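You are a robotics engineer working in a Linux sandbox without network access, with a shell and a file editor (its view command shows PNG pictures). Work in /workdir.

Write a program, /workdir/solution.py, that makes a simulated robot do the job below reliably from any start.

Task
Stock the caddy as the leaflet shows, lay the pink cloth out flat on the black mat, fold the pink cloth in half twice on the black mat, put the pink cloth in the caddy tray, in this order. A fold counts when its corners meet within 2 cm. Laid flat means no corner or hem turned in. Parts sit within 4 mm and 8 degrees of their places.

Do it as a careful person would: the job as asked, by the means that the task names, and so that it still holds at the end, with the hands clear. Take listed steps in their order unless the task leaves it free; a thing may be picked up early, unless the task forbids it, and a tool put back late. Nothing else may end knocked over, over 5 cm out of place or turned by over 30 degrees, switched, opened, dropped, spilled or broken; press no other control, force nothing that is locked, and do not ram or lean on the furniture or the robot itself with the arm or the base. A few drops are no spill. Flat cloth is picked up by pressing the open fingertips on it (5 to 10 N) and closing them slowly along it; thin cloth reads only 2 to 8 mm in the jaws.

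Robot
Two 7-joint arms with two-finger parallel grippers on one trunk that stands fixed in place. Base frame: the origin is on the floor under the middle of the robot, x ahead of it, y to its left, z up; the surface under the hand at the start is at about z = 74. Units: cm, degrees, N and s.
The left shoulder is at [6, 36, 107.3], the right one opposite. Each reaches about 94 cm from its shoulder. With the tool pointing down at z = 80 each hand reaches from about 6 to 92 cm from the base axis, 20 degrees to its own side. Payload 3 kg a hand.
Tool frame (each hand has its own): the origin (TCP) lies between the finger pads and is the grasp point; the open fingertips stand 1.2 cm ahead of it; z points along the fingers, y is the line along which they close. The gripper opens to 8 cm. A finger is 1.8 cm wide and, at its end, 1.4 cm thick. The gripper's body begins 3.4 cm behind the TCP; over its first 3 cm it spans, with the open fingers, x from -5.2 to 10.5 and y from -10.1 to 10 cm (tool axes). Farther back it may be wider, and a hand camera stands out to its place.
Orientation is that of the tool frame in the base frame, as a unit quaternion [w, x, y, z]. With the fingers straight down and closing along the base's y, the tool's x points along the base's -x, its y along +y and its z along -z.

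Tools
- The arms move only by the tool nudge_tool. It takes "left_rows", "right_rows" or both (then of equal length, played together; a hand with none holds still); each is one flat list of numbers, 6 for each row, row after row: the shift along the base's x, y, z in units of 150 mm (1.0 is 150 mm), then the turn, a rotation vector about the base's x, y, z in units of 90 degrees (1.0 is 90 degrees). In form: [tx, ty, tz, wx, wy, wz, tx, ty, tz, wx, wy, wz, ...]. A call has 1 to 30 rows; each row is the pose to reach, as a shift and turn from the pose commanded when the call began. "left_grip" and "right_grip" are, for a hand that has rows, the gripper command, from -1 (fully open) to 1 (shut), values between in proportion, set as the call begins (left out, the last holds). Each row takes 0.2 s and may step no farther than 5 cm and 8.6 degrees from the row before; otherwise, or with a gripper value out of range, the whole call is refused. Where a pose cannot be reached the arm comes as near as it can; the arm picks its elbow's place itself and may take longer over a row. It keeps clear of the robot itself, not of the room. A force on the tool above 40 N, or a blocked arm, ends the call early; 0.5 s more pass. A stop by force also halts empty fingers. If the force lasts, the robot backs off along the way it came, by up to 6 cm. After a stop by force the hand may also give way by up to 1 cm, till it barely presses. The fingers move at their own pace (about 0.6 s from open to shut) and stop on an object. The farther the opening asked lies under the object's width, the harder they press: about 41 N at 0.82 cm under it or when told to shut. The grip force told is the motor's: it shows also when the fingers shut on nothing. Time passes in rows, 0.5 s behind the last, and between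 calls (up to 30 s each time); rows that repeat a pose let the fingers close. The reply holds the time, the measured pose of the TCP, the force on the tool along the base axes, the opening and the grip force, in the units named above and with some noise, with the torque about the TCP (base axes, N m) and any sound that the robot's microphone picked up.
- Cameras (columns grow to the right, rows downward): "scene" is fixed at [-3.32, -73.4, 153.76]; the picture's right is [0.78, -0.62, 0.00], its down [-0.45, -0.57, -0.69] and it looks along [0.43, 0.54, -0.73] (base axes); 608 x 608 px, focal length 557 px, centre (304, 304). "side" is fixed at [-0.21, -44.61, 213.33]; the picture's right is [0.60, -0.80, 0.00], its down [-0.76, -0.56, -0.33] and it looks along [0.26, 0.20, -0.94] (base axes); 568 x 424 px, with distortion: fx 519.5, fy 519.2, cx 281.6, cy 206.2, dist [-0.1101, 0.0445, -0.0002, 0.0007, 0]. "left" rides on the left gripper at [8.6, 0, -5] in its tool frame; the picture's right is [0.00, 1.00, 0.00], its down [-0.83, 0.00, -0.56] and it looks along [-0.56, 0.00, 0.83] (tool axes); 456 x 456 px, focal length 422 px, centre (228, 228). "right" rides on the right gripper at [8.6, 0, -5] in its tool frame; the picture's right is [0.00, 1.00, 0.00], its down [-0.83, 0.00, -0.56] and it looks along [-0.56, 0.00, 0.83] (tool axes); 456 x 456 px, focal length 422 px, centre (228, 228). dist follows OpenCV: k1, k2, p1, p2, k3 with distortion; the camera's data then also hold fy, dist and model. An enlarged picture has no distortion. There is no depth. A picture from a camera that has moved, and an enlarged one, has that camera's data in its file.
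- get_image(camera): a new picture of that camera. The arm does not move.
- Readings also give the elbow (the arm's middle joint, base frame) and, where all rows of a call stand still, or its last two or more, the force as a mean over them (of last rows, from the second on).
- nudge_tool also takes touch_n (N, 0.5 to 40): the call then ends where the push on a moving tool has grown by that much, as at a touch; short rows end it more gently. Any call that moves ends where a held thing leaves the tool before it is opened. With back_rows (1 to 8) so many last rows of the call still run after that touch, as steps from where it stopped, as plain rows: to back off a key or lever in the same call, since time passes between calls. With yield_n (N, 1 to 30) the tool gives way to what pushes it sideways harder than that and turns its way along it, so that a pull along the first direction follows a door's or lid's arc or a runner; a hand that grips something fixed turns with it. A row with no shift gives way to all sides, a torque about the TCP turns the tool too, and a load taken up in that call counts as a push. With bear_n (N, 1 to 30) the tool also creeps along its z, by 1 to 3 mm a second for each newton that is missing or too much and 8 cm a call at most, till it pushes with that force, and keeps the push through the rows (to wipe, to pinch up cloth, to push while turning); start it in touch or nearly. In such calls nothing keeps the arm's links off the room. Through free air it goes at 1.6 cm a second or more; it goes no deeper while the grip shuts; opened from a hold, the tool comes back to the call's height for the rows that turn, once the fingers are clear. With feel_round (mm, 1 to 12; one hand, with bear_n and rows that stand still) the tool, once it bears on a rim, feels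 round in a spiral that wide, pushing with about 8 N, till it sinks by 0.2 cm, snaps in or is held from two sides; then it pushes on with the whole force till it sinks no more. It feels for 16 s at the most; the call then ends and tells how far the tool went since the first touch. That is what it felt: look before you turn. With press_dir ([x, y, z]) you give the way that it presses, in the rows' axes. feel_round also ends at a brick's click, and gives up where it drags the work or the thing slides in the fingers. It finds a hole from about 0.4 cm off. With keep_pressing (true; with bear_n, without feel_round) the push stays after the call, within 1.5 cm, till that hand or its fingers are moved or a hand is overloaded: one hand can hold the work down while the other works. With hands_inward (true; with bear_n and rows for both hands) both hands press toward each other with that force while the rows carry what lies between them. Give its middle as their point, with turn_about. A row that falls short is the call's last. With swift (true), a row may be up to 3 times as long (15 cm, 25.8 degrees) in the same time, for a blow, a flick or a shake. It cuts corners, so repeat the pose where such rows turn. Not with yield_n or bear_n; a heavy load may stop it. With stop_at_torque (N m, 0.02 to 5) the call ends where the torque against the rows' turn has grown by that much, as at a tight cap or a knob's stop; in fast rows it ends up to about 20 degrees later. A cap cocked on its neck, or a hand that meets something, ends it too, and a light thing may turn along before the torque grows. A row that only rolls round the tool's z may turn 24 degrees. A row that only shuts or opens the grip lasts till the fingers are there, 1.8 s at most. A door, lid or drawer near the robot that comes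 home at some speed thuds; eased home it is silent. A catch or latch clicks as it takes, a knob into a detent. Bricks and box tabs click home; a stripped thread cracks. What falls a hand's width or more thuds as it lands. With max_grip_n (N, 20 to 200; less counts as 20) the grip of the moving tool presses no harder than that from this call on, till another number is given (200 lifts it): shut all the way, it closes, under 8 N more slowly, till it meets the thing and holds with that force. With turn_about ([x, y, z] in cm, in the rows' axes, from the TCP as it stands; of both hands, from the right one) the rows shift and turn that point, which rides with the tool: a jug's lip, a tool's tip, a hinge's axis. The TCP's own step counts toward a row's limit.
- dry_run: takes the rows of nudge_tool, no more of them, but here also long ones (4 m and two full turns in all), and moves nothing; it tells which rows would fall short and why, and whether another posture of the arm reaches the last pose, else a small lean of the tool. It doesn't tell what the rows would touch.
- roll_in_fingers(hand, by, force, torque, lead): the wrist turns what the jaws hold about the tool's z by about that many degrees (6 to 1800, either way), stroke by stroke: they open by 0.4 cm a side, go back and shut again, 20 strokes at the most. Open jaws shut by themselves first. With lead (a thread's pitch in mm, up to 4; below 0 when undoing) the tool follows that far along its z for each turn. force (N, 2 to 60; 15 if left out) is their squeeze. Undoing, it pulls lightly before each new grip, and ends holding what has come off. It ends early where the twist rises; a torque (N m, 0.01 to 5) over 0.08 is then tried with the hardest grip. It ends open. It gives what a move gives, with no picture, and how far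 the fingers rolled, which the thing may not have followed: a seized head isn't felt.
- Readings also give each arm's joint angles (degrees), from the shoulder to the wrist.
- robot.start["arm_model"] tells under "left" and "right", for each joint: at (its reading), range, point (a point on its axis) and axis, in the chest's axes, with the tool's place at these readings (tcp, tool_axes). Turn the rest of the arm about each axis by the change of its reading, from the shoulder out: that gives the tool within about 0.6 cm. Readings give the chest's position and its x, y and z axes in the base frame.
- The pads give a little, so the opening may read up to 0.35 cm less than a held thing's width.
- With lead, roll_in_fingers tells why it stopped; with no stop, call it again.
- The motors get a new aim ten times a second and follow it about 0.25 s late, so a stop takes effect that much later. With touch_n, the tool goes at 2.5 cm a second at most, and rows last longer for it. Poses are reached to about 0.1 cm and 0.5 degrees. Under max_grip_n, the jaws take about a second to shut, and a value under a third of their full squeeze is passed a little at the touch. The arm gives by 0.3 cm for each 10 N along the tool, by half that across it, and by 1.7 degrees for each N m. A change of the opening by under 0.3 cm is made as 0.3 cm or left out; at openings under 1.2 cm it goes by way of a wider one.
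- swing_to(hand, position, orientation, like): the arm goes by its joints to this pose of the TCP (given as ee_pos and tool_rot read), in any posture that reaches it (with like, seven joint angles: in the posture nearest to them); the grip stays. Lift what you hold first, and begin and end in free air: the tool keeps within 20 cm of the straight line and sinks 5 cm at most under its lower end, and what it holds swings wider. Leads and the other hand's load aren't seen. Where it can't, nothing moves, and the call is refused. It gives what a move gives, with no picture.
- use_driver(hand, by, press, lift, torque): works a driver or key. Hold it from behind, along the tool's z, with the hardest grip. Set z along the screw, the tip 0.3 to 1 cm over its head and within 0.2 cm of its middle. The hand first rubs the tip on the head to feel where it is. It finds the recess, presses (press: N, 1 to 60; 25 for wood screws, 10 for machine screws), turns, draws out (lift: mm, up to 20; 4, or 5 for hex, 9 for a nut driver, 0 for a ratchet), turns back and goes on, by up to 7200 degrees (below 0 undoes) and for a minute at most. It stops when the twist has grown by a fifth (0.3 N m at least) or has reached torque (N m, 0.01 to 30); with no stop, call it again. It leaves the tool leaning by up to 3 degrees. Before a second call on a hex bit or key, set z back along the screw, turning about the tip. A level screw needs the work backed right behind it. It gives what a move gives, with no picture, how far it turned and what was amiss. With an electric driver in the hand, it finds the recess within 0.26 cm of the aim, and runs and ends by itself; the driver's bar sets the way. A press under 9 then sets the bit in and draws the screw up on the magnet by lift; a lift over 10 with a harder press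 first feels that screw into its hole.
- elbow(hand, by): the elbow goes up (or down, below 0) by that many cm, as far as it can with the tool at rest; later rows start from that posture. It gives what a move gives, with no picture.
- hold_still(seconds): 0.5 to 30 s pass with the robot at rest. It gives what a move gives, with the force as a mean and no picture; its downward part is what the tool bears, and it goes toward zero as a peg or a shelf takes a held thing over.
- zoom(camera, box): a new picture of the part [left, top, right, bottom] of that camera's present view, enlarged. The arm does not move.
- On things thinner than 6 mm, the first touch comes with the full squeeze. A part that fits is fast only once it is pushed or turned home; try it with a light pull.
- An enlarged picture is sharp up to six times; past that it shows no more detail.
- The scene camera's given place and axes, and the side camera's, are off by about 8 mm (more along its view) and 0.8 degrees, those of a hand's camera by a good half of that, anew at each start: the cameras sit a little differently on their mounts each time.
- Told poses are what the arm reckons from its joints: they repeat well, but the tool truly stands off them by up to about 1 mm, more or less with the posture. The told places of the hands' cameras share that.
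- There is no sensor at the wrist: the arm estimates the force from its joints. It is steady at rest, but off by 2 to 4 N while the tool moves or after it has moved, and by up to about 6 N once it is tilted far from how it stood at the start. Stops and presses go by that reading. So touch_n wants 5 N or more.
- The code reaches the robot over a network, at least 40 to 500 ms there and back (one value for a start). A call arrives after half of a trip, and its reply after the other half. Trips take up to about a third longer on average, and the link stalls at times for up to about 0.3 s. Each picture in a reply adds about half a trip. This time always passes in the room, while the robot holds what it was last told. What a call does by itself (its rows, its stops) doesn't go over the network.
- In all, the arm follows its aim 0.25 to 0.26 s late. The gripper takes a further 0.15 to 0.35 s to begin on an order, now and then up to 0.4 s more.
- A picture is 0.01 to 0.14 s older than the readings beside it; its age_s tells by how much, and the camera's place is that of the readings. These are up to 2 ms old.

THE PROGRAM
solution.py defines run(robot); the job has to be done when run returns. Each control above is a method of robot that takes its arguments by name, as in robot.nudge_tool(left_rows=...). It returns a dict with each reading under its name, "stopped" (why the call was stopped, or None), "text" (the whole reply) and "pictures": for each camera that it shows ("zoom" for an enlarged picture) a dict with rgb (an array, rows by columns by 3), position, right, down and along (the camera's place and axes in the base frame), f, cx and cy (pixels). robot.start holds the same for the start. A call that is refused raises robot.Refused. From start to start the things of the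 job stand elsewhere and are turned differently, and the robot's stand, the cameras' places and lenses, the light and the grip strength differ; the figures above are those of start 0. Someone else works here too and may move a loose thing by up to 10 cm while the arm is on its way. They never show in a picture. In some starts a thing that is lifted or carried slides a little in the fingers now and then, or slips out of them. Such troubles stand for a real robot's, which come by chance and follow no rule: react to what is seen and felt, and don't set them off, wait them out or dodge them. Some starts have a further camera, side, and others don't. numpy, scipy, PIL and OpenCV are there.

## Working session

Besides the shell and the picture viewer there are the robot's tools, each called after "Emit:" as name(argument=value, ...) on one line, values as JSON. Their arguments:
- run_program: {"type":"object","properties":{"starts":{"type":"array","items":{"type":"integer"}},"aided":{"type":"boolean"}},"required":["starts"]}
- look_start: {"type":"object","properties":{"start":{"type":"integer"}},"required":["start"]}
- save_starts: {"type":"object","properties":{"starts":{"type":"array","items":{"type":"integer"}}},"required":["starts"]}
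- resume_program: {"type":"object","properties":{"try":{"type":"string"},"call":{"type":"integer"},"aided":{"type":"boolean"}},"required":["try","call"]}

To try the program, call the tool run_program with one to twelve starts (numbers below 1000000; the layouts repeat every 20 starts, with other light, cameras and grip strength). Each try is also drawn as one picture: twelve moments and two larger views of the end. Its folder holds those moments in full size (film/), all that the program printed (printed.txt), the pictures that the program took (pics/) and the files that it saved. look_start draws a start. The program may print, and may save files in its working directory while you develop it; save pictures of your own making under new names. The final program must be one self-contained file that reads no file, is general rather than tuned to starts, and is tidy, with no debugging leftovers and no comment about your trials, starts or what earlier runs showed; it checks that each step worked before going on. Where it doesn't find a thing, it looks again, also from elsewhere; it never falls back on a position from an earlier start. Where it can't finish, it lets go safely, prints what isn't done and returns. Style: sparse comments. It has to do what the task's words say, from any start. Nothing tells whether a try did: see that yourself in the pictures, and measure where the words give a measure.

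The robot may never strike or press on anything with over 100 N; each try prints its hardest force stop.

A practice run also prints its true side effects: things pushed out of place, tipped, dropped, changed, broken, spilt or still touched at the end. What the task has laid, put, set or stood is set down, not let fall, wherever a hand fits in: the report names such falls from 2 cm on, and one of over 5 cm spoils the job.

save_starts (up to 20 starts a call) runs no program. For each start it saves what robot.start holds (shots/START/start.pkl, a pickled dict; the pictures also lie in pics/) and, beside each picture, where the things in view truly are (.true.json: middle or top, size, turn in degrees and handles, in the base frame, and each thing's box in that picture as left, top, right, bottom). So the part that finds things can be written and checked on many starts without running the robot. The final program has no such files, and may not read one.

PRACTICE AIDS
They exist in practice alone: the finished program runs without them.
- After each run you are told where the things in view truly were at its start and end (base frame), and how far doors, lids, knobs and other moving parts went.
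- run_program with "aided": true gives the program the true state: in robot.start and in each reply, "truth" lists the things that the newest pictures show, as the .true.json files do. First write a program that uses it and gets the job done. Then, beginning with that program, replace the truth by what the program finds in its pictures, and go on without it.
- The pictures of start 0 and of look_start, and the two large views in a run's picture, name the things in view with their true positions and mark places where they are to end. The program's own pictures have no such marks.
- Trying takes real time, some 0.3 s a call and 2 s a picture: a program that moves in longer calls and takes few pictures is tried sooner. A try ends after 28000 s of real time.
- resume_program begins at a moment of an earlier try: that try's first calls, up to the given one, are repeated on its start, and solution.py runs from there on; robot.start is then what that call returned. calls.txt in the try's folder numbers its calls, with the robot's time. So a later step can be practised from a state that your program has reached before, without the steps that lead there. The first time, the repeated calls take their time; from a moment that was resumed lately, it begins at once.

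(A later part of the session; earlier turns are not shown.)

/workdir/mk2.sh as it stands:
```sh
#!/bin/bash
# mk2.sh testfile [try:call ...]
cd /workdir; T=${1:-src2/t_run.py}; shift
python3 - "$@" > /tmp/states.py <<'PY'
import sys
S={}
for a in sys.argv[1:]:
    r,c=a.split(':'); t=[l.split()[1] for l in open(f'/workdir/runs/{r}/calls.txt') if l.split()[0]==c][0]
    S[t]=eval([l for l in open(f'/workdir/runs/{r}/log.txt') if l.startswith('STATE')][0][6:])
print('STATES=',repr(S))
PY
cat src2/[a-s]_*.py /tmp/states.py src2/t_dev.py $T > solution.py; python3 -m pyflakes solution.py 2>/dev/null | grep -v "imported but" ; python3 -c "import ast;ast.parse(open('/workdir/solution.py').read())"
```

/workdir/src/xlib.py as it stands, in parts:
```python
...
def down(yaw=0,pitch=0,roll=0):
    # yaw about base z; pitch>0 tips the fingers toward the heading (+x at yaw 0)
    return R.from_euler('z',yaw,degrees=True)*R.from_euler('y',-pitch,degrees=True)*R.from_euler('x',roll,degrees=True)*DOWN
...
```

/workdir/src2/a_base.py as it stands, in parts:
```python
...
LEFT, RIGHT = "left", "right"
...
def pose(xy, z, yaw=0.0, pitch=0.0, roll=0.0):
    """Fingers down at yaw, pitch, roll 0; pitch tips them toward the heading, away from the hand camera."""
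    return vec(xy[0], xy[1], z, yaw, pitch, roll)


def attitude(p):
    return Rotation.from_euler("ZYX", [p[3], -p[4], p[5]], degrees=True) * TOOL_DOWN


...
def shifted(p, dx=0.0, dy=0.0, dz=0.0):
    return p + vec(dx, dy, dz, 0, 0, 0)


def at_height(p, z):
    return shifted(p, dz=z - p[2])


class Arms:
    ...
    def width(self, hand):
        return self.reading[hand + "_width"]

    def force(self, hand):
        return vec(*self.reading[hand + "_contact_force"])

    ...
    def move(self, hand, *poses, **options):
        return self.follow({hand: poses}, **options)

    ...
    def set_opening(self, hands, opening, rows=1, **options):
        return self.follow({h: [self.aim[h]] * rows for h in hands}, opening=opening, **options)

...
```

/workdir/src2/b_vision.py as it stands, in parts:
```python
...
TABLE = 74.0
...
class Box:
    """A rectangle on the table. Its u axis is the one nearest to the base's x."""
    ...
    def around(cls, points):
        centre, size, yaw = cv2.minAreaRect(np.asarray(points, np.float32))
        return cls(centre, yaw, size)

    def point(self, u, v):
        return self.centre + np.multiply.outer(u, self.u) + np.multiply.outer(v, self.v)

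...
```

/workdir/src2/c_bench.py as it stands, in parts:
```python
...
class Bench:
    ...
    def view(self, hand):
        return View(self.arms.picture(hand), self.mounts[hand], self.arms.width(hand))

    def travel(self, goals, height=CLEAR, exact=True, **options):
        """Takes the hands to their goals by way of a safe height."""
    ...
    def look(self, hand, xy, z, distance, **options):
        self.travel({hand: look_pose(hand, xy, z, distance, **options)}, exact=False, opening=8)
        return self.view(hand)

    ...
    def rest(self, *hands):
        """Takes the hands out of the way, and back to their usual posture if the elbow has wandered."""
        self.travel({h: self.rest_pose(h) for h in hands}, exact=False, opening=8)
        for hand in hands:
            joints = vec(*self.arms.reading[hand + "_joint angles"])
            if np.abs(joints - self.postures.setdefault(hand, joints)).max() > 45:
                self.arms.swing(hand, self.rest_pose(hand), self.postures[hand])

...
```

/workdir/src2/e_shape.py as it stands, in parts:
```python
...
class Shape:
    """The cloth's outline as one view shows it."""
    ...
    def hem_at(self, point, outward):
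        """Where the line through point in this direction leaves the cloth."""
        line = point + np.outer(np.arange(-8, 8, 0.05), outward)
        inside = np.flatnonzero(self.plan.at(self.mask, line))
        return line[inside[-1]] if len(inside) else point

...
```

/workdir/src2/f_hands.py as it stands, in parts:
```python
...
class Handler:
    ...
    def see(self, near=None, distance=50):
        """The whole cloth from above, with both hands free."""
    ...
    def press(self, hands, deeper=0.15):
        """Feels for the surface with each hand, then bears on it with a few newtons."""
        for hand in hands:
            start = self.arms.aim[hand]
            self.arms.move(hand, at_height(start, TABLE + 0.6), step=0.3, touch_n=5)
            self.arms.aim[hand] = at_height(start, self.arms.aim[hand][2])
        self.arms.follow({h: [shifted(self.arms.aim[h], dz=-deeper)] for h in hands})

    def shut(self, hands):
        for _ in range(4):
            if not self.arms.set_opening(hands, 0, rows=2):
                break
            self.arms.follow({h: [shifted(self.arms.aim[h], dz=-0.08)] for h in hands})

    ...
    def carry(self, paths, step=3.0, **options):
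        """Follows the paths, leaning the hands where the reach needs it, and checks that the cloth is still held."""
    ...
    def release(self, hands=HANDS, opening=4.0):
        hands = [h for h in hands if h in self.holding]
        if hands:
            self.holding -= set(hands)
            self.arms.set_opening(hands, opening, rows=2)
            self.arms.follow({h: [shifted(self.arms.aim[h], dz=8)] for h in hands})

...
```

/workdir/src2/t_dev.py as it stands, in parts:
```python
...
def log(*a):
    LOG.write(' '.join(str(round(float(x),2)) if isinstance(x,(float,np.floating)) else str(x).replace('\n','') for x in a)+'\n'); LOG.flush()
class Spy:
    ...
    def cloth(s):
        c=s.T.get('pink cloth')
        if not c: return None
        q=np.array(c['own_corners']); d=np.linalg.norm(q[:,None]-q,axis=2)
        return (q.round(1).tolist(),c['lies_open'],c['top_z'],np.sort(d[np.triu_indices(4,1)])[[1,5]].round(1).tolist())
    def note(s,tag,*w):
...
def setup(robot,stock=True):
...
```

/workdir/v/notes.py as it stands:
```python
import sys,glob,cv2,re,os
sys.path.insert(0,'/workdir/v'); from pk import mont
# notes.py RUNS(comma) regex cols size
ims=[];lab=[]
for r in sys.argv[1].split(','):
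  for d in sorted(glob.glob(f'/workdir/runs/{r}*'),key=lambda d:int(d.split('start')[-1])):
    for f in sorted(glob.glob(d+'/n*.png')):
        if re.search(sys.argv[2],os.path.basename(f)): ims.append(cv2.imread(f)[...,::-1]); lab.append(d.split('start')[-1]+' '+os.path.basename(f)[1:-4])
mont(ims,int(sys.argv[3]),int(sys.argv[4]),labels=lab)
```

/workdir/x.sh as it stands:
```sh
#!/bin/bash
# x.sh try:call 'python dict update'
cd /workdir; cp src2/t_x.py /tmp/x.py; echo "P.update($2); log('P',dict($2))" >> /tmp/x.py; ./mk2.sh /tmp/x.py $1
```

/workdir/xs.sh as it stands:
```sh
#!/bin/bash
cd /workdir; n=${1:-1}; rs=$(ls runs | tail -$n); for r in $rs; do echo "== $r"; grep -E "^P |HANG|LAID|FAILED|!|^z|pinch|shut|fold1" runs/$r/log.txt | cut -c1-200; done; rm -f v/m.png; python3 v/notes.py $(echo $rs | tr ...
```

Emit:
resume_program(try="050_start9", call=121, aided=true)

```text
start 9: the program ran to its end; ended at 376 s after 35 calls; force stops 0; side effects: none; picture: runs/066_start9/film.png
truly, at the start (base frame, cm): spray bottle middle [45.2, -51.1, 79.7], turned 44.0 degrees; glue stick middle [40.4, -20.5, 78.6], turned -13.0 degrees; oil dropper middle [38.7, -30.4, 78.4], turned -101.0 degrees; tube of nozzle needles middle [36.0, -20.5, 78.3], turned -120.0 degrees; pink cloth middle [58.5, 40.2, 76.4], its own corners [[49.0, 34.3, 74.1], [60.3, 38.2, 74.1], [64.1, 51.3, 74.1], [58.3, 34.5, 74.8]], 19% lying open; black mat top [53.2, 7.0, 74.3], turned -90.0 degrees; caddy tray top [54.7, -29.5, 74.7], turned -90.0 degrees; cleaning caddy middle [54.7, -26.8, 75.6], turned -90.0 degrees
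truly, at the end (base frame, cm): spray bottle middle [45.2, -51.1, 79.7], turned 44.0 degrees; glue stick middle [40.4, -20.5, 78.6], turned -13.0 degrees; oil dropper middle [38.7, -30.4, 78.4], turned -101.0 degrees; tube of nozzle needles middle [36.0, -20.5, 78.3], turned -120.0 degrees; pink cloth middle [49.6, 8.7, 74.7], its own corners [[56.3, 15.7, 74.4], [55.2, 15.9, 74.4], [56.7, 15.8, 76.2], [56.5, 14.4, 74.5]], 27% lying open; black mat top [53.2, 7.0, 74.3], turned -90.0 degrees; caddy tray top [54.7, -29.5, 74.7], turned -90.0 degrees; leaflet middle [87.5, 6.8, 87.3], turned -101.0 degrees; cleaning caddy middle [54.7, -26.8, 75.6], turned -90.0 degrees
```

```bash
cd /workdir && ./x.sh 050_start9:121 "lp=15,overlap=0.5,down=(0.1,10)"
```

```text
(no output)
```

Emit:
resume_program(try="050_start9", call=121, aided=true)

```text
start 9: the program ran to its end; ended at 381 s after 35 calls; force stops 0; side effects: none; picture: runs/067_start9/film.png
truly, at the start (base frame, cm): spray bottle middle [45.2, -51.1, 79.7], turned 44.0 degrees; glue stick middle [40.4, -20.5, 78.6], turned -13.0 degrees; oil dropper middle [38.7, -30.4, 78.4], turned -101.0 degrees; tube of nozzle needles middle [36.0, -20.5, 78.3], turned -120.0 degrees; pink cloth middle [58.5, 40.2, 76.4], its own corners [[49.0, 34.3, 74.1], [60.3, 38.2, 74.1], [64.1, 51.3, 74.1], [58.3, 34.5, 74.8]], 19% lying open; black mat top [53.2, 7.0, 74.3], turned -90.0 degrees; caddy tray top [54.7, -29.5, 74.7], turned -90.0 degrees; cleaning caddy middle [54.7, -26.8, 75.6], turned -90.0 degrees
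truly, at the end (base frame, cm): spray bottle middle [45.2, -51.1, 79.7], turned 44.0 degrees; glue stick middle [40.4, -20.5, 78.6], turned -13.0 degrees; oil dropper middle [38.7, -30.4, 78.4], turned -101.0 degrees; tube of nozzle needles middle [36.0, -20.5, 78.3], turned -120.0 degrees; pink cloth middle [50.7, 7.5, 75.2], its own corners [[60.7, 7.1, 75.3], [54.8, 14.4, 75.1], [57.0, 15.8, 74.8], [60.8, 7.6, 74.4]], 29% lying open; black mat top [53.2, 7.0, 74.3], turned -90.0 degrees; caddy tray top [54.7, -29.5, 74.7], turned -90.0 degrees; leaflet middle [87.5, 6.8, 87.3], turned -101.0 degrees; cleaning caddy middle [54.7, -26.8, 75.6], turned -90.0 degrees
```

```bash
cd /workdir && ./xs.sh 3
```

```text
== 065_start9
P {'down': (0.1, 10)}
[2] 306 fold1 area 0.509 | ([[38.9, 15.2, 74.4], [39.0, 15.5, 74.5], [68.3, 15.5, 75.4], [67.7, 15.3, 74.4]], 0.52, 75.5, [1.2, 29.4])
   pinch {'right': ([53.6, 1.6, 75.7, 89.7, 16.0, 0.0], 0.34)}
z 0.2
[23] 349 shut 0.21 0.34 | ([[40.3, 15.0, 74.4], [40.2, 14.9, 74.5], [66.6, 15.4, 75.1], [66.9, 15.3, 74.4]], 0.45, 77.0, [0.8, 26.7])
HANG len [14.3 14.5 14.1 14.2] v [-0.2 -0.3 -1.6 -0. ] u [-1.2 -1.1 -0.8  1.5] 0.19 0.34
LAID [[-0.4 -0.4  0.3  0.6] [ 0.2  0.1 -0.3  0.1] [-0.4 -0.3 -0.3  1.2]] [0.8, 1.9]
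== 066_start9
P {'ry': -4, 'down': (2, 22)}
[2] 306 fold1 area 0.509 | ([[38.9, 15.2, 74.4], [39.0, 15.5, 74.5], [68.3, 15.5, 75.4], [67.7, 15.3, 74.4]], 0.52, 75.5, [1.2, 29.4])
   pinch {'right': ([53.6, 1.6, 75.8, 89.7, 16.0, 0.0], 0.32)}
z 0.19
[23] 348 shut 0.23 0.32 | ([[40.4, 15.0, 74.4], [40.4, 14.9, 74.6], [66.8, 15.1, 75.0], [67.2, 15.0, 74.4]], 0.46, 78.2, [0.7, 26.8])
HANG len [13.4 14.6 14.2 13.8] v [ 0.2 -0.  -1.4  0.2] u [-0.9 -0.5 -0.4  2.1] 0.23 0.32
LAID [[-1.   0.1  0.3  0.5] [ 0.4  0.2 -1.1  0.3] [-0.5 -0.5 -0.4  1.3]] [1.3, 2.3]
== 067_start9
P {'lp': 15, 'overlap': 0.5, 'down': (0.1, 10)}
[2] 306 fold1 area 0.509 | ([[38.9, 15.2, 74.4], [39.0, 15.5, 74.5], [68.3, 15.5, 75.4], [67.7, 15.3, 74.4]], 0.52, 75.5, [1.2, 29.4])
   pinch {'right': ([53.7, 1.7, 75.8, 89.7, 16.0, 0.0], 0.36)}
z 0.18
[23] 353 shut 0.7 0.36 | ([[39.2, 14.1, 74.4], [40.9, 15.4, 74.4], [66.3, 15.8, 74.8], [68.2, 14.5, 74.4]], 0.46, 76.3, [2.3, 29.0])
HANG len [14.5 18.9 18.3 14.7] v [ 0.6 -5.5 -5.6  0.9] u [-0.7  0.7  0.7  1.2] 0.23 0.36
LAID [[-3.5  2.4  2.5 -1.3] [ 3.2 -4.1 -3.6  4.6] [ 0.2  0.4 -0.5 -0.1]] [2.6, 9.5]
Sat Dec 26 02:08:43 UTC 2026
```

View /workdir/v/m.png

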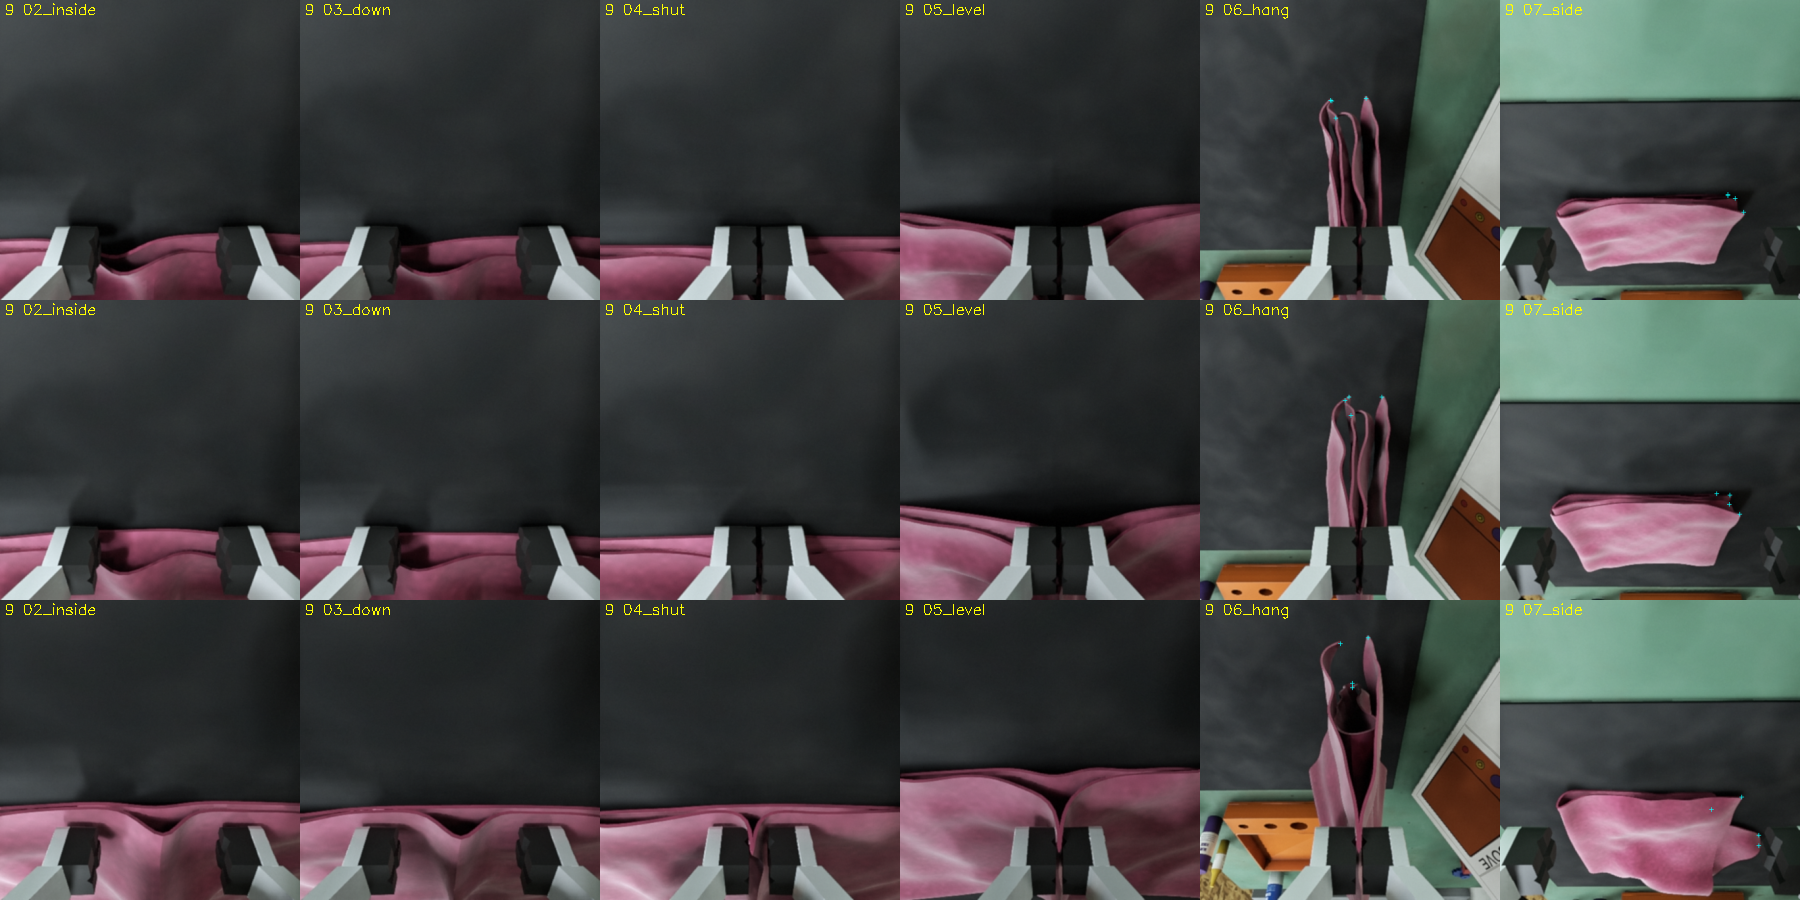

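```bash
cd /workdir
rm -f v/m.png; python3 v/notes.py 063_start0,063_start1,063_start2,063_start3,063_start5,063_start9,063_start11,063_start12,063_start16 "fold2|tray" 6 300
```

```text
(no output)
```

View /workdir/v/m.png

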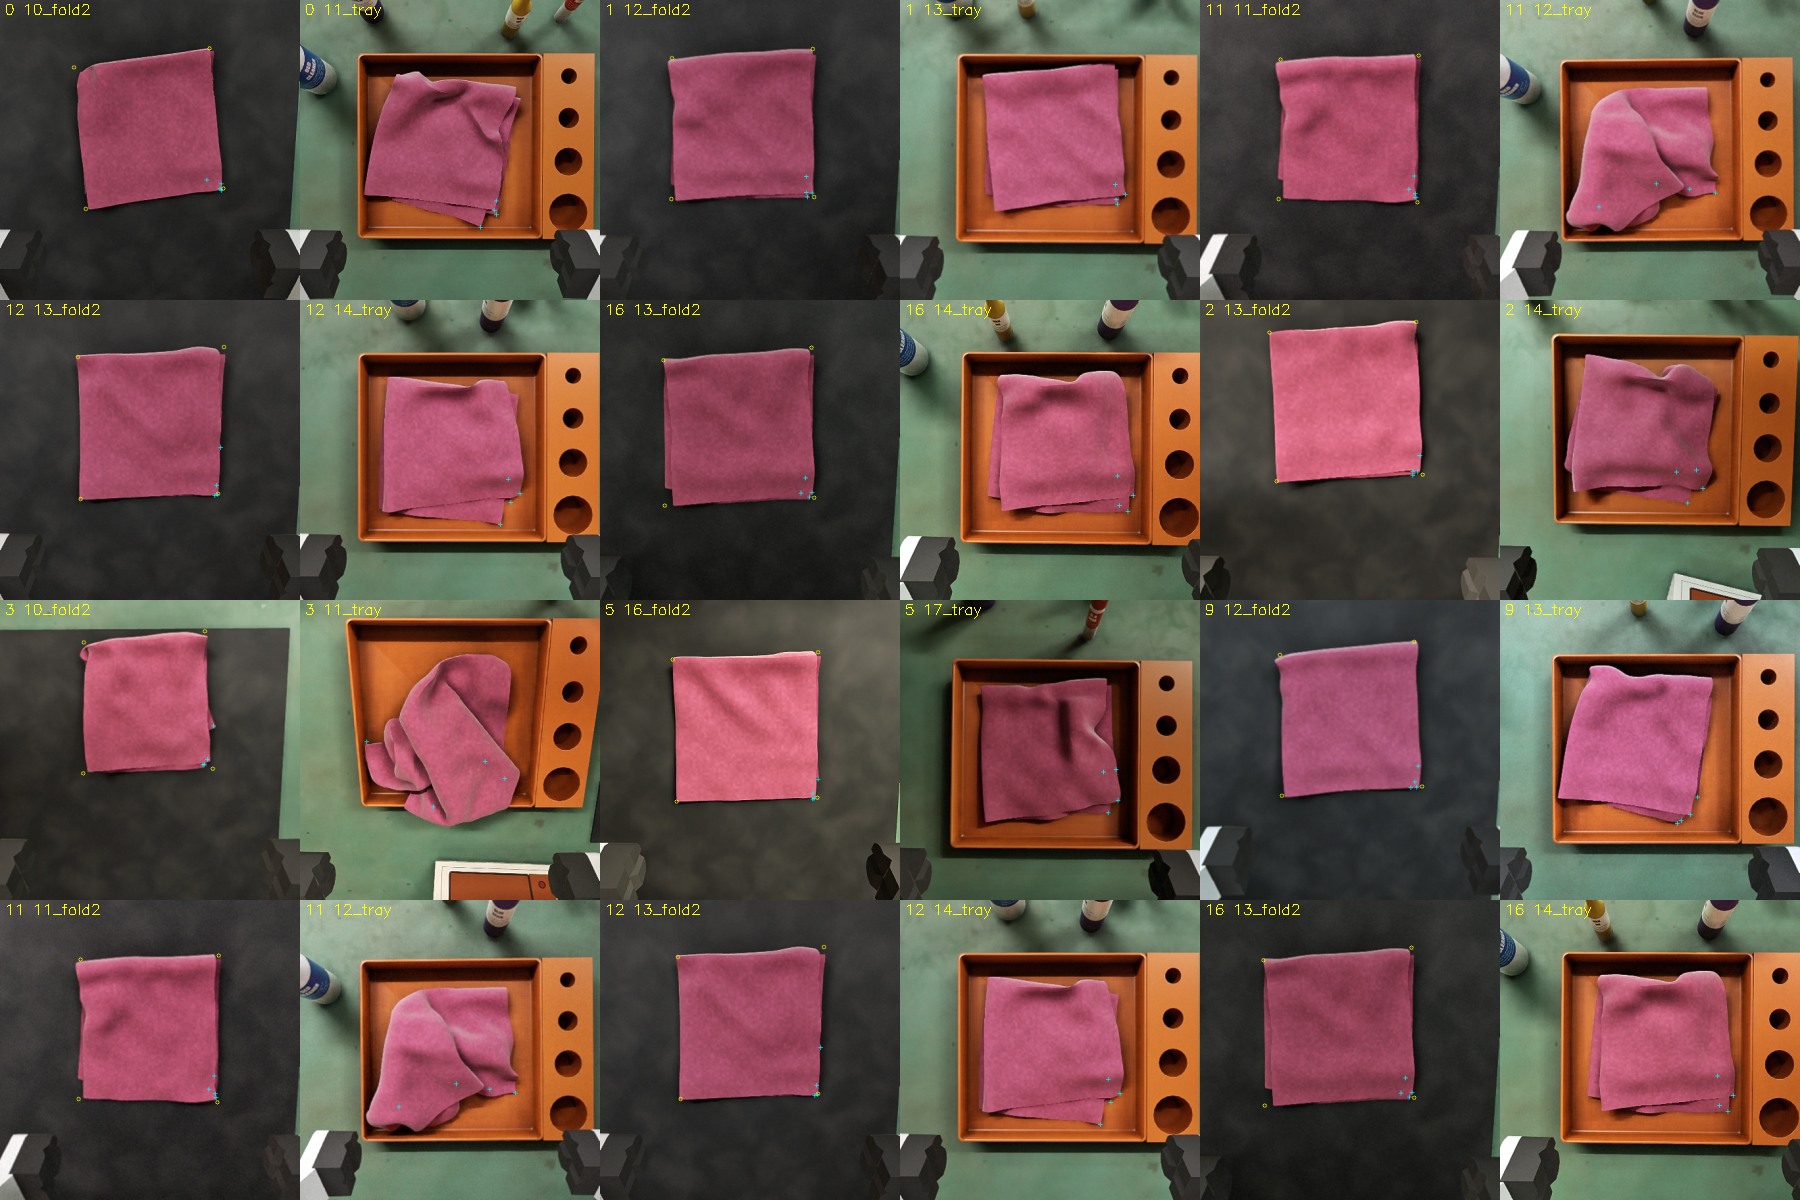

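```bash
cd /workdir && cp src2/t_x.py src2/t_x_fold.py && cat > src2/t_x.py <<'E'
ORDER=[1,0,3,2]
def rel(R,tag):
    q=np.array(R.T['pink cloth']['own_corners']); log(tag,(q-q.mean(0))[ORDER].T,R.cloth()[1:])
def run(robot):
    try:
        R,B,H=setup(robot,False); A=B.arms; u,v=B.mat.u,B.mat.v
        rel(R,'LAID0')
        sh=H.see(B.mat.point(-3,2),30); R.note('fold2',sh)
        tray=Box(B.caddy.point(0,-2.7),B.caddy.yaw,(18.6,18.6))
        box=Box.around(sh.outline); edge=sh.hem_at(box.point(-box.size[0]/2,P['side']),-box.u)
        o=P['o']
        B.travel({RIGHT:pose(edge+(o/2-P['gap'])*box.u,TABLE+4,box.yaw+90,0,P['roll']),LEFT:pose(edge+2*u+18*v,TABLE+5,-90,20)},opening=o)
        A.set_opening([LEFT],8)
        H.press([RIGHT],P['deep']); log('z',A.aim[RIGHT][2]+P['deep'],A.force(RIGHT)); R.note('pressed',B.view(LEFT))
        for k,opening in enumerate(np.arange(o-0.7,0.7,-0.7)):
            A.move(RIGHT,shifted(A.aim[RIGHT],*P['go']*box.u),opening=opening)
            if k%2==1: R.note('closing',B.view(LEFT),A.width(RIGHT),A.force(RIGHT))
        H.shut([RIGHT]); H.holding.add(RIGHT); R.note('shut',B.view(LEFT),A.width(RIGHT)); rel(R,'LAID1')
        held=A.aim[RIGHT]
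        H.carry({RIGHT:[shifted(held,*2*box.u,5)]},step=1.5); R.note('up',B.view(LEFT))
        H.carry({RIGHT:[shifted(held,*7*box.u,11),at_height(shifted(held,*11*box.u),TABLE+19)],LEFT:[shifted(A.aim[LEFT],3,6,3),shifted(A.aim[LEFT],9,8,8)]},step=2.0)
        q=np.array(R.T['pink cloth']['own_corners']); log('HANG len',(A.aim[RIGHT][2]-q[:,2])[ORDER],'v',(q[:,1]-A.aim[RIGHT][1])[ORDER],'u',(q[:,0]-A.aim[RIGHT][0])[ORDER],A.width(RIGHT)); R.note('hang',B.view(LEFT))
        B.rest(LEFT)
        d=P['dir']*tray.u
        way=[pose(tray.centre+s*d+P['tv']*tray.v,TABLE+z,tray.yaw+90,0,P['dir']*r) for s,z,r in P['way']]
        H.carry({RIGHT:[at_height(A.aim[RIGHT],TABLE+30),at_height(way[0],TABLE+30),way[0]]},step=2.0)
        H.carry({RIGHT:way},step=1.5); rel(R,'LAID2')
        H.release(opening=3); rel(R,'LAID3')
        R.note('tray',Shape(B.look(RIGHT,tray.centre,TABLE,32),TABLE+1))
    except Failed as e: print('FAILED',e); log('FAILED',e)
P=dict(o=5,gap=0.5,roll=2,deep=0.12,go=0.35,side=0,dir=-1,tv=0,way=((-12,18,0),(-11,15.5,0),(-4,13,0),(2,7.5,0),(6.5,3.8,0)))
E
./x.sh 065_start9:35 "dir=1"; tail -2 runs/065_start9/calls.txt
```

```text
155 374.0 s nudge_tool
156 374.5 s get_image
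```

```bash
cd /workdir && ./x.sh 065_start9:156 "dir=1"
```

```text
(no output)
```

Emit:
resume_program(try="065_start9", call=156, aided=true)

```text
start 9: the program ran to its end; ended at 443 s after 30 calls; force stops 0; side effects: none; picture: runs/068_start9/film.png
truly, at the start (base frame, cm): spray bottle middle [45.2, -51.1, 79.7], turned 44.0 degrees; glue stick middle [40.4, -20.5, 78.6], turned -13.0 degrees; oil dropper middle [38.7, -30.4, 78.4], turned -101.0 degrees; tube of nozzle needles middle [36.0, -20.5, 78.3], turned -120.0 degrees; pink cloth middle [58.5, 40.2, 76.4], its own corners [[49.0, 34.3, 74.1], [60.3, 38.2, 74.1], [64.1, 51.3, 74.1], [58.3, 34.5, 74.8]], 19% lying open; black mat top [53.2, 7.0, 74.3], turned -90.0 degrees; caddy tray top [54.7, -29.5, 74.7], turned -90.0 degrees; cleaning caddy middle [54.7, -26.8, 75.6], turned -90.0 degrees
truly, at the end (base frame, cm): spray bottle middle [45.2, -51.1, 79.7], turned 44.0 degrees; glue stick middle [40.4, -20.5, 78.6], turned -13.0 degrees; oil dropper middle [38.7, -30.4, 78.4], turned -101.0 degrees; tube of nozzle needles middle [36.0, -20.5, 78.3], turned -120.0 degrees; pink cloth middle [56.2, -30.0, 75.2], its own corners [[47.9, -24.3, 75.8], [47.6, -24.7, 75.9], [51.8, -21.6, 74.8], [48.8, -26.3, 75.7]], 28% lying open; black mat top [53.2, 7.0, 74.3], turned -90.0 degrees; caddy tray top [54.8, -29.5, 74.7], turned -90.0 degrees; cleaning caddy middle [54.8, -26.8, 75.6], turned -90.0 degrees; test cube middle [92.1, -41.7, 75.5], turned -81.0 degrees
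```

```bash
cd /workdir && ./x.sh 065_start9:156 "dir=-1,side=2,o=4"
```

```text
(no output)
```

Emit:
resume_program(try="065_start9", call=156, aided=true)

```text
start 9: the program ran to its end; ended at 434 s after 27 calls; force stops 0; side effects: none; picture: runs/069_start9/film.png
truly, at the start (base frame, cm): spray bottle middle [45.2, -51.1, 79.7], turned 44.0 degrees; glue stick middle [40.4, -20.5, 78.6], turned -13.0 degrees; oil dropper middle [38.7, -30.4, 78.4], turned -101.0 degrees; tube of nozzle needles middle [36.0, -20.5, 78.3], turned -120.0 degrees; pink cloth middle [58.5, 40.2, 76.4], its own corners [[49.0, 34.3, 74.1], [60.3, 38.2, 74.1], [64.1, 51.3, 74.1], [58.3, 34.5, 74.8]], 19% lying open; black mat top [53.2, 7.0, 74.3], turned -90.0 degrees; caddy tray top [54.7, -29.5, 74.7], turned -90.0 degrees; cleaning caddy middle [54.7, -26.8, 75.6], turned -90.0 degrees
truly, at the end (base frame, cm): spray bottle middle [45.2, -51.1, 79.7], turned 44.0 degrees; glue stick middle [40.4, -20.5, 78.6], turned -13.0 degrees; oil dropper middle [38.7, -30.4, 78.4], turned -101.0 degrees; tube of nozzle needles middle [36.0, -20.5, 78.3], turned -120.0 degrees; pink cloth middle [54.0, -30.7, 75.6], its own corners [[60.7, -24.4, 74.9], [60.5, -24.3, 74.8], [58.9, -23.0, 76.5], [60.2, -25.3, 75.1]], 24% lying open; black mat top [53.2, 7.0, 74.3], turned -90.0 degrees; caddy tray top [54.7, -29.5, 74.7], turned -90.0 degrees; cleaning caddy middle [54.7, -26.8, 75.6], turned -90.0 degrees
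```

```bash
cd /workdir && ./xs.sh 2 "pressed|closing|shut|up|hang|tray" 4 400
```

```text
== 068_start9
P {'dir': 1}
LAID0 [[-0.4 -0.4  0.3  0.6] [ 0.2  0.1 -0.3  0.1] [-0.4 -0.3 -0.3  1.2]] (0.25, 76.0, [0.8, 1.9])
z 75.97 [0.3 0.6 2.7]
[18] 411 shut 0.38 | ([[56.5, 15.4, 74.7], [56.1, 15.5, 74.5], [57.7, 15.5, 75.8], [56.8, 14.9, 74.4]], 0.23, 77.2, [0.7, 2.1])
LAID1 [[-0.7 -0.3  0.   0.9] [ 0.2  0.1 -0.4  0.2] [-0.3 -0.1 -0.4  1. ]] (0.23, 77.2, [0.7, 2.1])
HANG len [15.1 15.  15.  12.6] v [5.1 6.3 4.9 7.6] u [-2.2 -0.7 -0.2  2. ] 0.34
LAID2 [[-1.4 -1.2 -0.2  2.8] [-0.4 -0.  -2.   2.6] [ 0.4  0.2  0.2 -0.8]] (0.25, 79.5, [2.0, 5.6])
LAID3 [[-1.4 -1.1 -0.2  2.8] [-0.5 -0.1 -2.1  2.6] [ 0.4  0.2  0.2 -0.8]] (0.28, 76.6, [2.0, 5.6])
== 069_start9
P {'dir': -1, 'side': 2, 'o': 4}
LAID0 [[-0.4 -0.4  0.3  0.6] [ 0.2  0.1 -0.3  0.1] [-0.4 -0.3 -0.3  1.2]] (0.25, 76.0, [0.8, 1.9])
z 75.96 [-0.4  0.   4.3]
[15] 402 shut 0.8 | ([[56.2, 15.4, 74.5], [56.1, 15.5, 74.4], [56.7, 15.5, 76.0], [56.8, 14.9, 74.4]], 0.24, 76.5, [0.8, 1.7])
LAID1 [[-0.4 -0.2  0.3  0.2] [ 0.2  0.1 -0.4  0.2] [-0.4 -0.3 -0.4  1.2]] (0.24, 76.5, [0.8, 1.7])
HANG len [14.3 14.4 14.  12.6] v [4.2 4.1 3.  5.8] u [-1.6 -1.3 -0.4 -0.2] 0.74
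LAID2 [[ 0.5  0.6  0.2 -1.2] [-0.  -0.1 -1.   1.2] [-0.5 -0.4 -0.2  1.2]] (0.23, 78.5, [1.0, 3.0])
LAID3 [[ 0.4  0.6  0.1 -1.2] [-0.1 -0.1 -1.1  1.2] [-0.5 -0.4 -0.2  1.2]] (0.24, 78.6, [1.0, 3.0])
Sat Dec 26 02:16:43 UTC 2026
```

View /workdir/v/m.png

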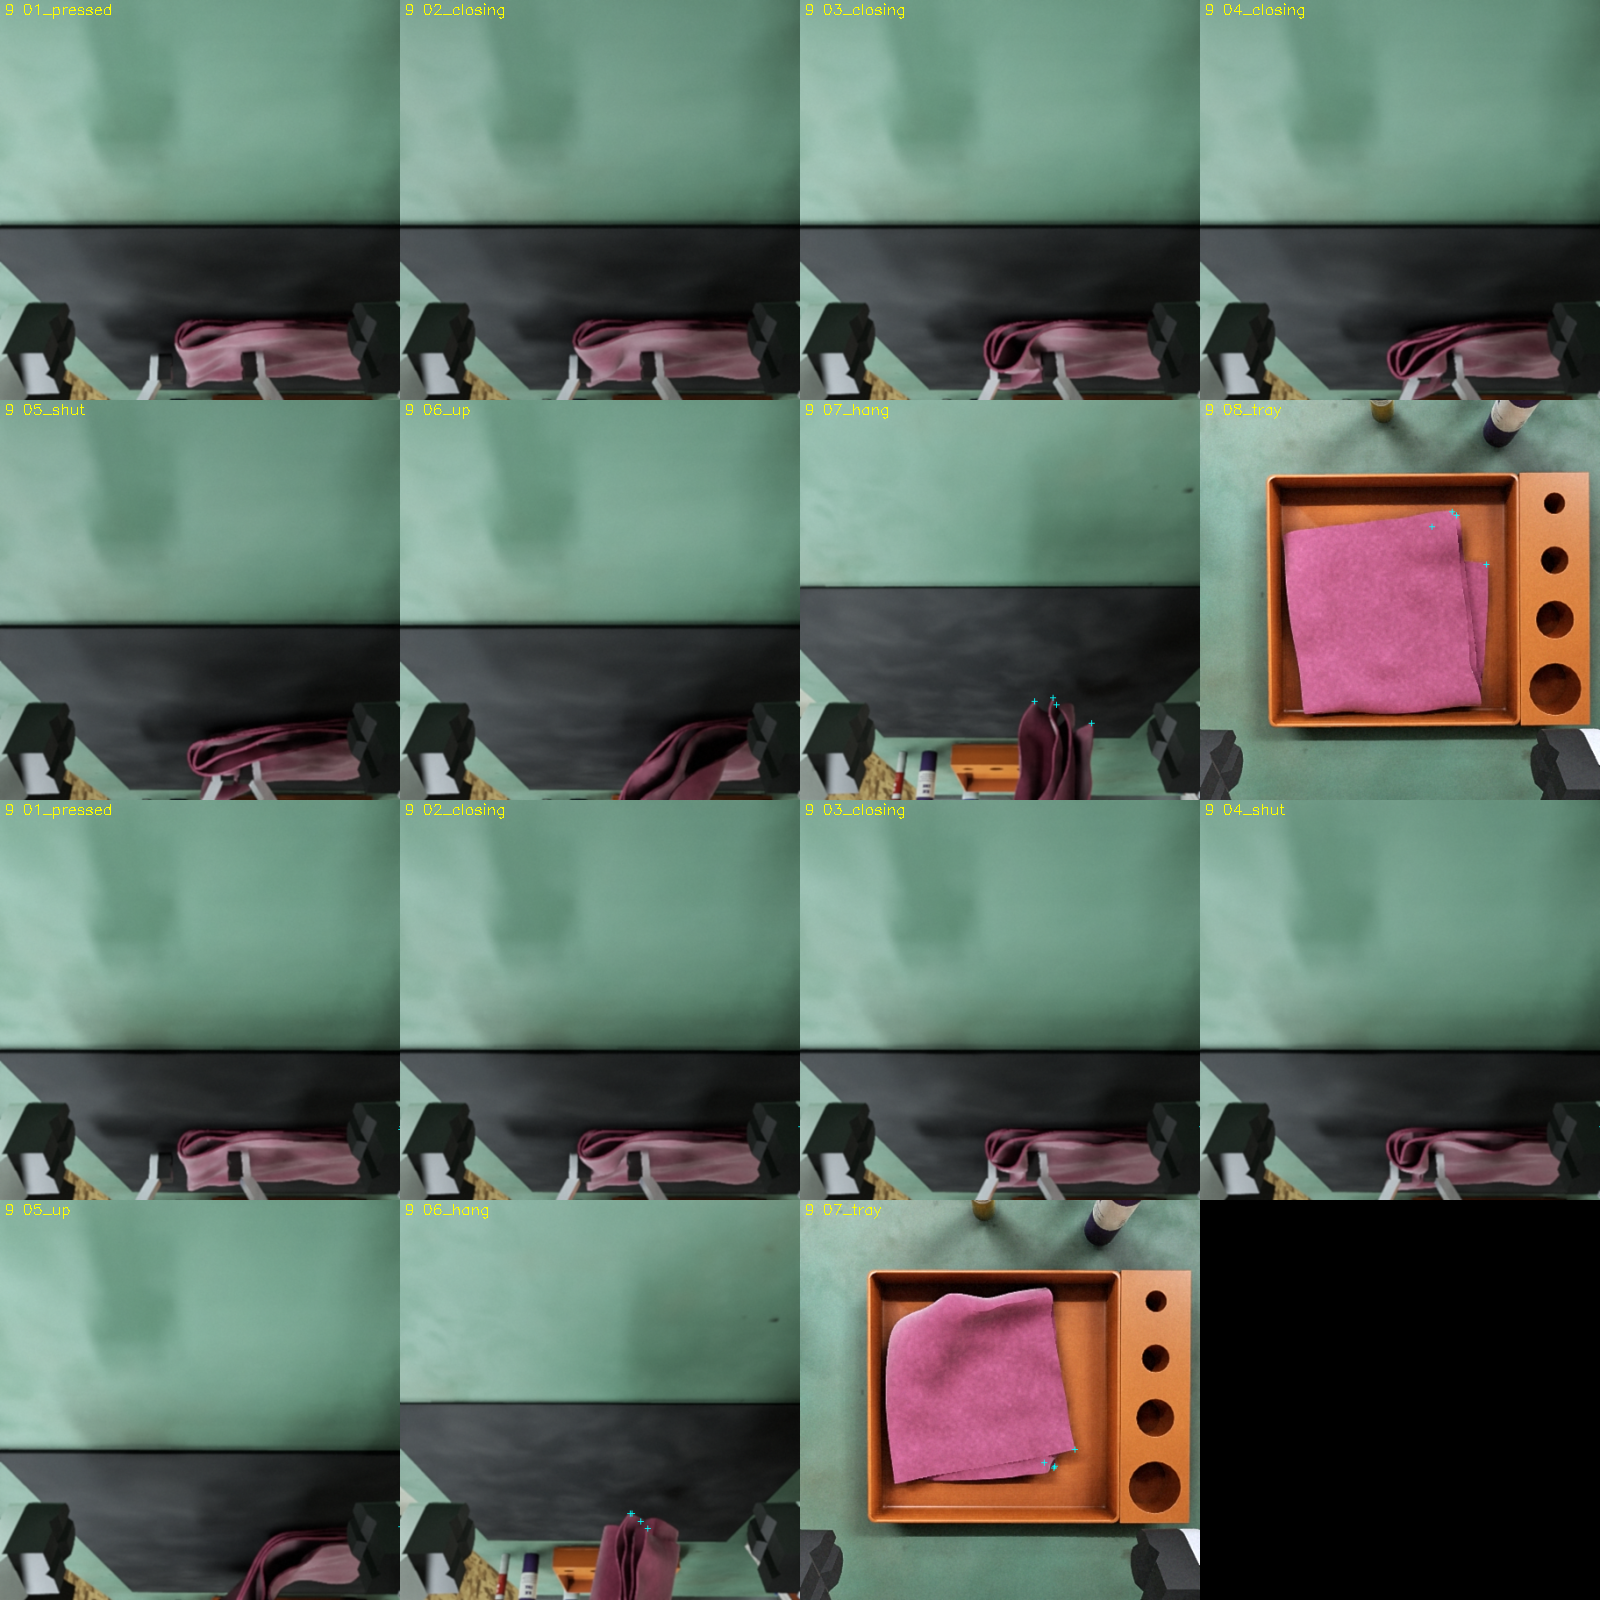

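```bash
cd /workdir
python3 - <<'E'
p='/workdir/src2/t_x.py'; s=open(p).read()
s=s.replace("edge=sh.hem_at(box.point(-box.size[0]/2,P['side']),-box.u)","edge=sh.hem_at(box.point(box.size[0]/2,P['side']),box.u); w=-box.u")
s=s.replace("pose(edge+(o/2-P['gap'])*box.u,TABLE+4,box.yaw+90,0,P['roll']),LEFT:pose(edge+2*u+18*v","pose(edge+(o/2-P['gap'])*w,TABLE+4,box.yaw+90,0,-P['roll']),LEFT:pose(edge-2*u+(18-P['side'])*v")
s=s.replace("*P['go']*box.u)","*P['go']*w)").replace("*2*box.u,5)","*2*w,5)").replace("*7*box.u,11)","*7*w,11)").replace("*11*box.u)","*11*w)").replace("A.aim[LEFT],3,6,3),shifted(A.aim[LEFT],9,8,8)","A.aim[LEFT],-3,6,3),shifted(A.aim[LEFT],-9,8,12)")
open(p,'w').write(s)
E
python3 - <<'E'
exec(open('/workdir/src2/a_base.py').read())
print(attitude(pose((0,0),0,90,0,5)).apply([[0,3,1.2],[0,-3,1.2]]))
E
./x.sh 065_start9:156 "dir=1,o=4,roll=5,side=1"
```

```text
[[-3.09317099e+00  3.49069731e-16 -9.33966409e-01]
 [ 2.88399720e+00 -3.15763041e-16 -1.45690087e+00]]
```

Emit:
resume_program(try="065_start9", call=156, aided=true)

```text
start 9: the program ran to its end; ended at 436 s after 27 calls; force stops 0; side effects: none; picture: runs/070_start9/film.png
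truly, at the start (base frame, cm): spray bottle middle [45.2, -51.1, 79.7], turned 44.0 degrees; glue stick middle [40.4, -20.5, 78.6], turned -13.0 degrees; oil dropper middle [38.7, -30.4, 78.4], turned -101.0 degrees; tube of nozzle needles middle [36.0, -20.5, 78.3], turned -120.0 degrees; pink cloth middle [58.5, 40.2, 76.4], its own corners [[49.0, 34.3, 74.1], [60.3, 38.2, 74.1], [64.1, 51.3, 74.1], [58.3, 34.5, 74.8]], 19% lying open; black mat top [53.2, 7.0, 74.3], turned -90.0 degrees; caddy tray top [54.7, -29.5, 74.7], turned -90.0 degrees; cleaning caddy middle [54.7, -26.8, 75.6], turned -90.0 degrees
truly, at the end (base frame, cm): spray bottle middle [45.2, -51.1, 79.7], turned 44.0 degrees; glue stick middle [38.9, -26.2, 75.4], turned -153.0 degrees; oil dropper middle [38.5, -30.9, 78.4], turned -107.0 degrees; tube of nozzle needles middle [2.5, -18.8, 5.3], turned -123.0 degrees; pink cloth middle [47.2, -26.1, 76.7], its own corners [[38.5, -14.4, 74.1], [44.7, -18.9, 77.4], [63.4, -23.2, 74.8], [44.9, -29.7, 76.3]], 37% lying open; black mat top [53.2, 7.0, 74.3], turned -90.0 degrees; caddy tray top [54.8, -29.5, 74.7], turned -90.0 degrees; cleaning caddy middle [54.8, -26.8, 75.6], turned -90.0 degrees
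```

```bash
cd /workdir && ./xs.sh 1 "pressed|closing|shut|up|hang|tray" 4 450
```

```text
== 070_start9
P {'dir': 1, 'o': 4, 'roll': 5, 'side': 1}
LAID0 [[-0.4 -0.4  0.3  0.6] [ 0.2  0.1 -0.3  0.1] [-0.4 -0.3 -0.3  1.2]] (0.25, 76.0, [0.8, 1.9])
z 76.11 [ 0.6 -0.6  4. ]
[15] 403 shut 0.23 | ([[56.3, 15.4, 74.6], [56.1, 15.5, 74.5], [56.7, 14.6, 76.3], [56.8, 14.9, 74.4]], 0.25, 76.4, [0.7, 2.1])
LAID1 [[-0.4 -0.2  0.3  0.2] [ 0.4  0.3 -0.2 -0.5] [-0.4 -0.3 -0.5  1.4]] (0.25, 76.4, [0.7, 2.1])
HANG len [18.1 17.9 15.6  0.4] v [6.  5.9 7.4 6.2] u [12.4 12.6  6.5  0.2] 0.23
LAID2 [[-3.  -9.2 -3.  15.2] [ 2.8  7.3 -8.  -2.1] [ 1.  -2.4 -0.2  1.5]] (0.35, 80.2, [10.9, 26.5])
LAID3 [[-3.2 -9.4 -3.  15.5] [ 2.7  7.2 -8.1 -1.6] [ 1.8 -1.6  0.6 -0.9]] (0.37, 80.0, [10.9, 26.4])
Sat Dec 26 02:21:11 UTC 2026
```

View /workdir/v/m.png

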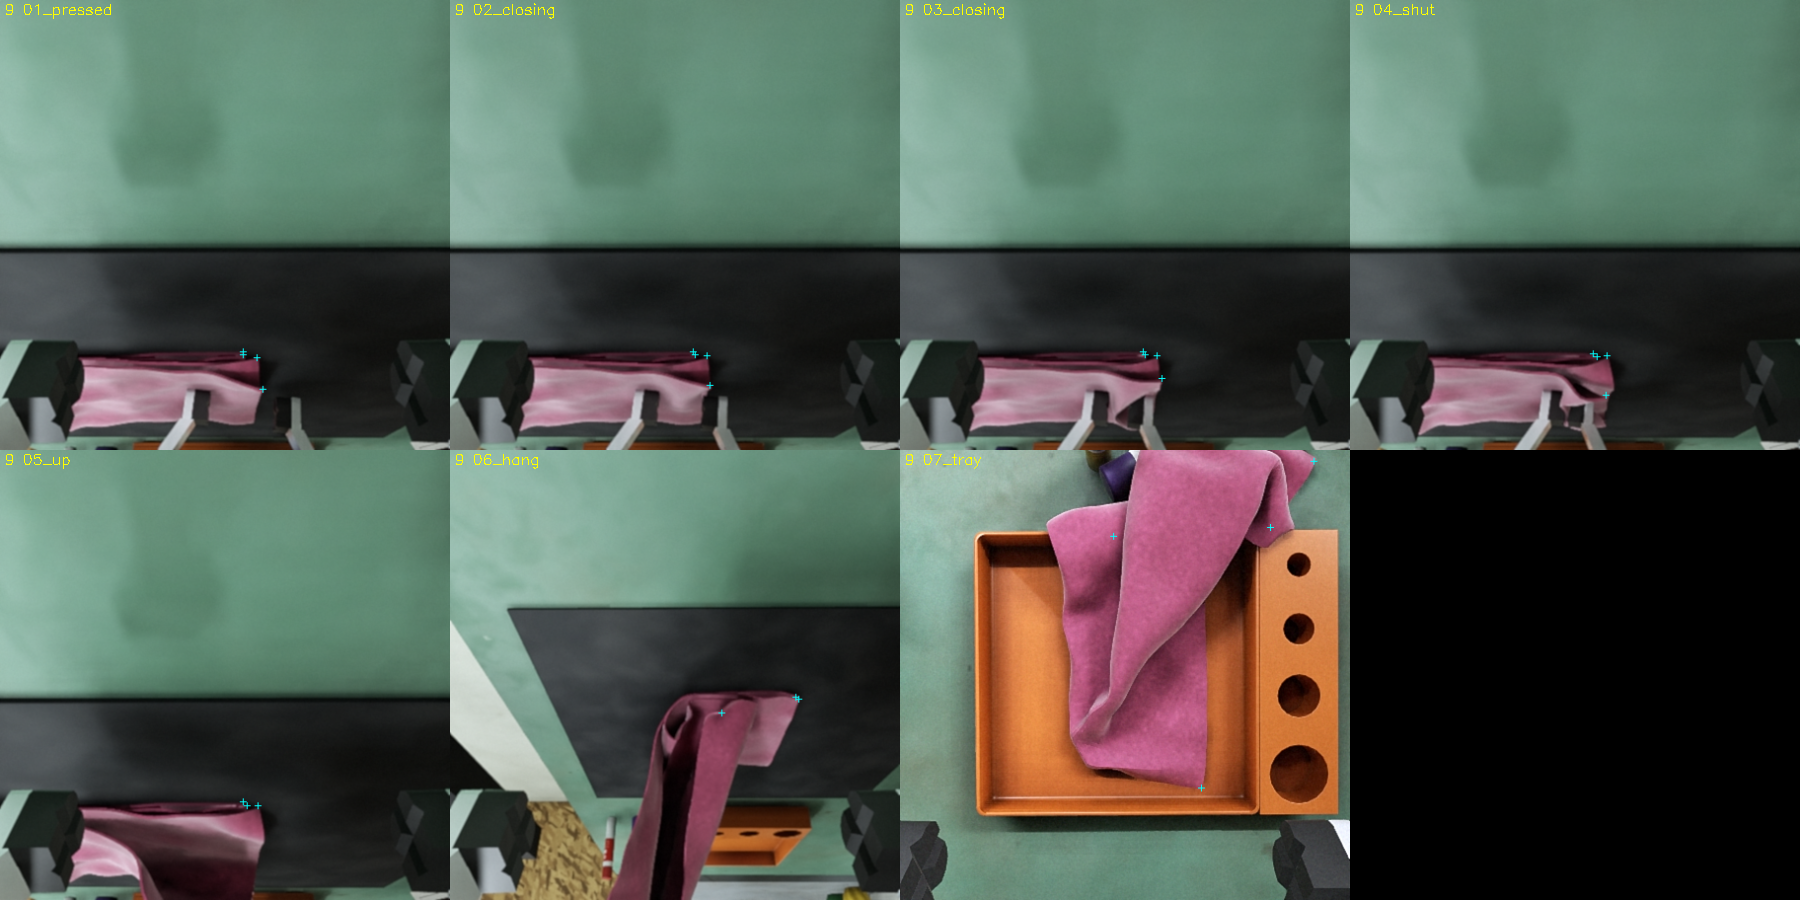

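```bash
cd /workdir && python3 - <<'E'
p='/workdir/src2/t_x.py'; s=open(p).read()
s=s.replace("edge=sh.hem_at(box.point(box.size[0]/2,P['side']),box.u); w=-box.u","e=P['e']; edge=sh.hem_at(box.point(e*box.size[0]/2,P['side']),e*box.u); w=-e*box.u")
s=s.replace("0,-P['roll'])","0,e*P['roll'])").replace("edge-2*u","edge+2*w").replace("A.aim[LEFT],-3,6,3),shifted(A.aim[LEFT],-9,8,12)","A.aim[LEFT],-3*e,6,3),shifted(A.aim[LEFT],-9*e,8,12)").replace("P=dict(","P=dict(e=1,")
open(p,'w').write(s)
E
./x.sh 065_start9:156 "dir=1,o=4,roll=6,side=1"
```

```text
(no output)
```

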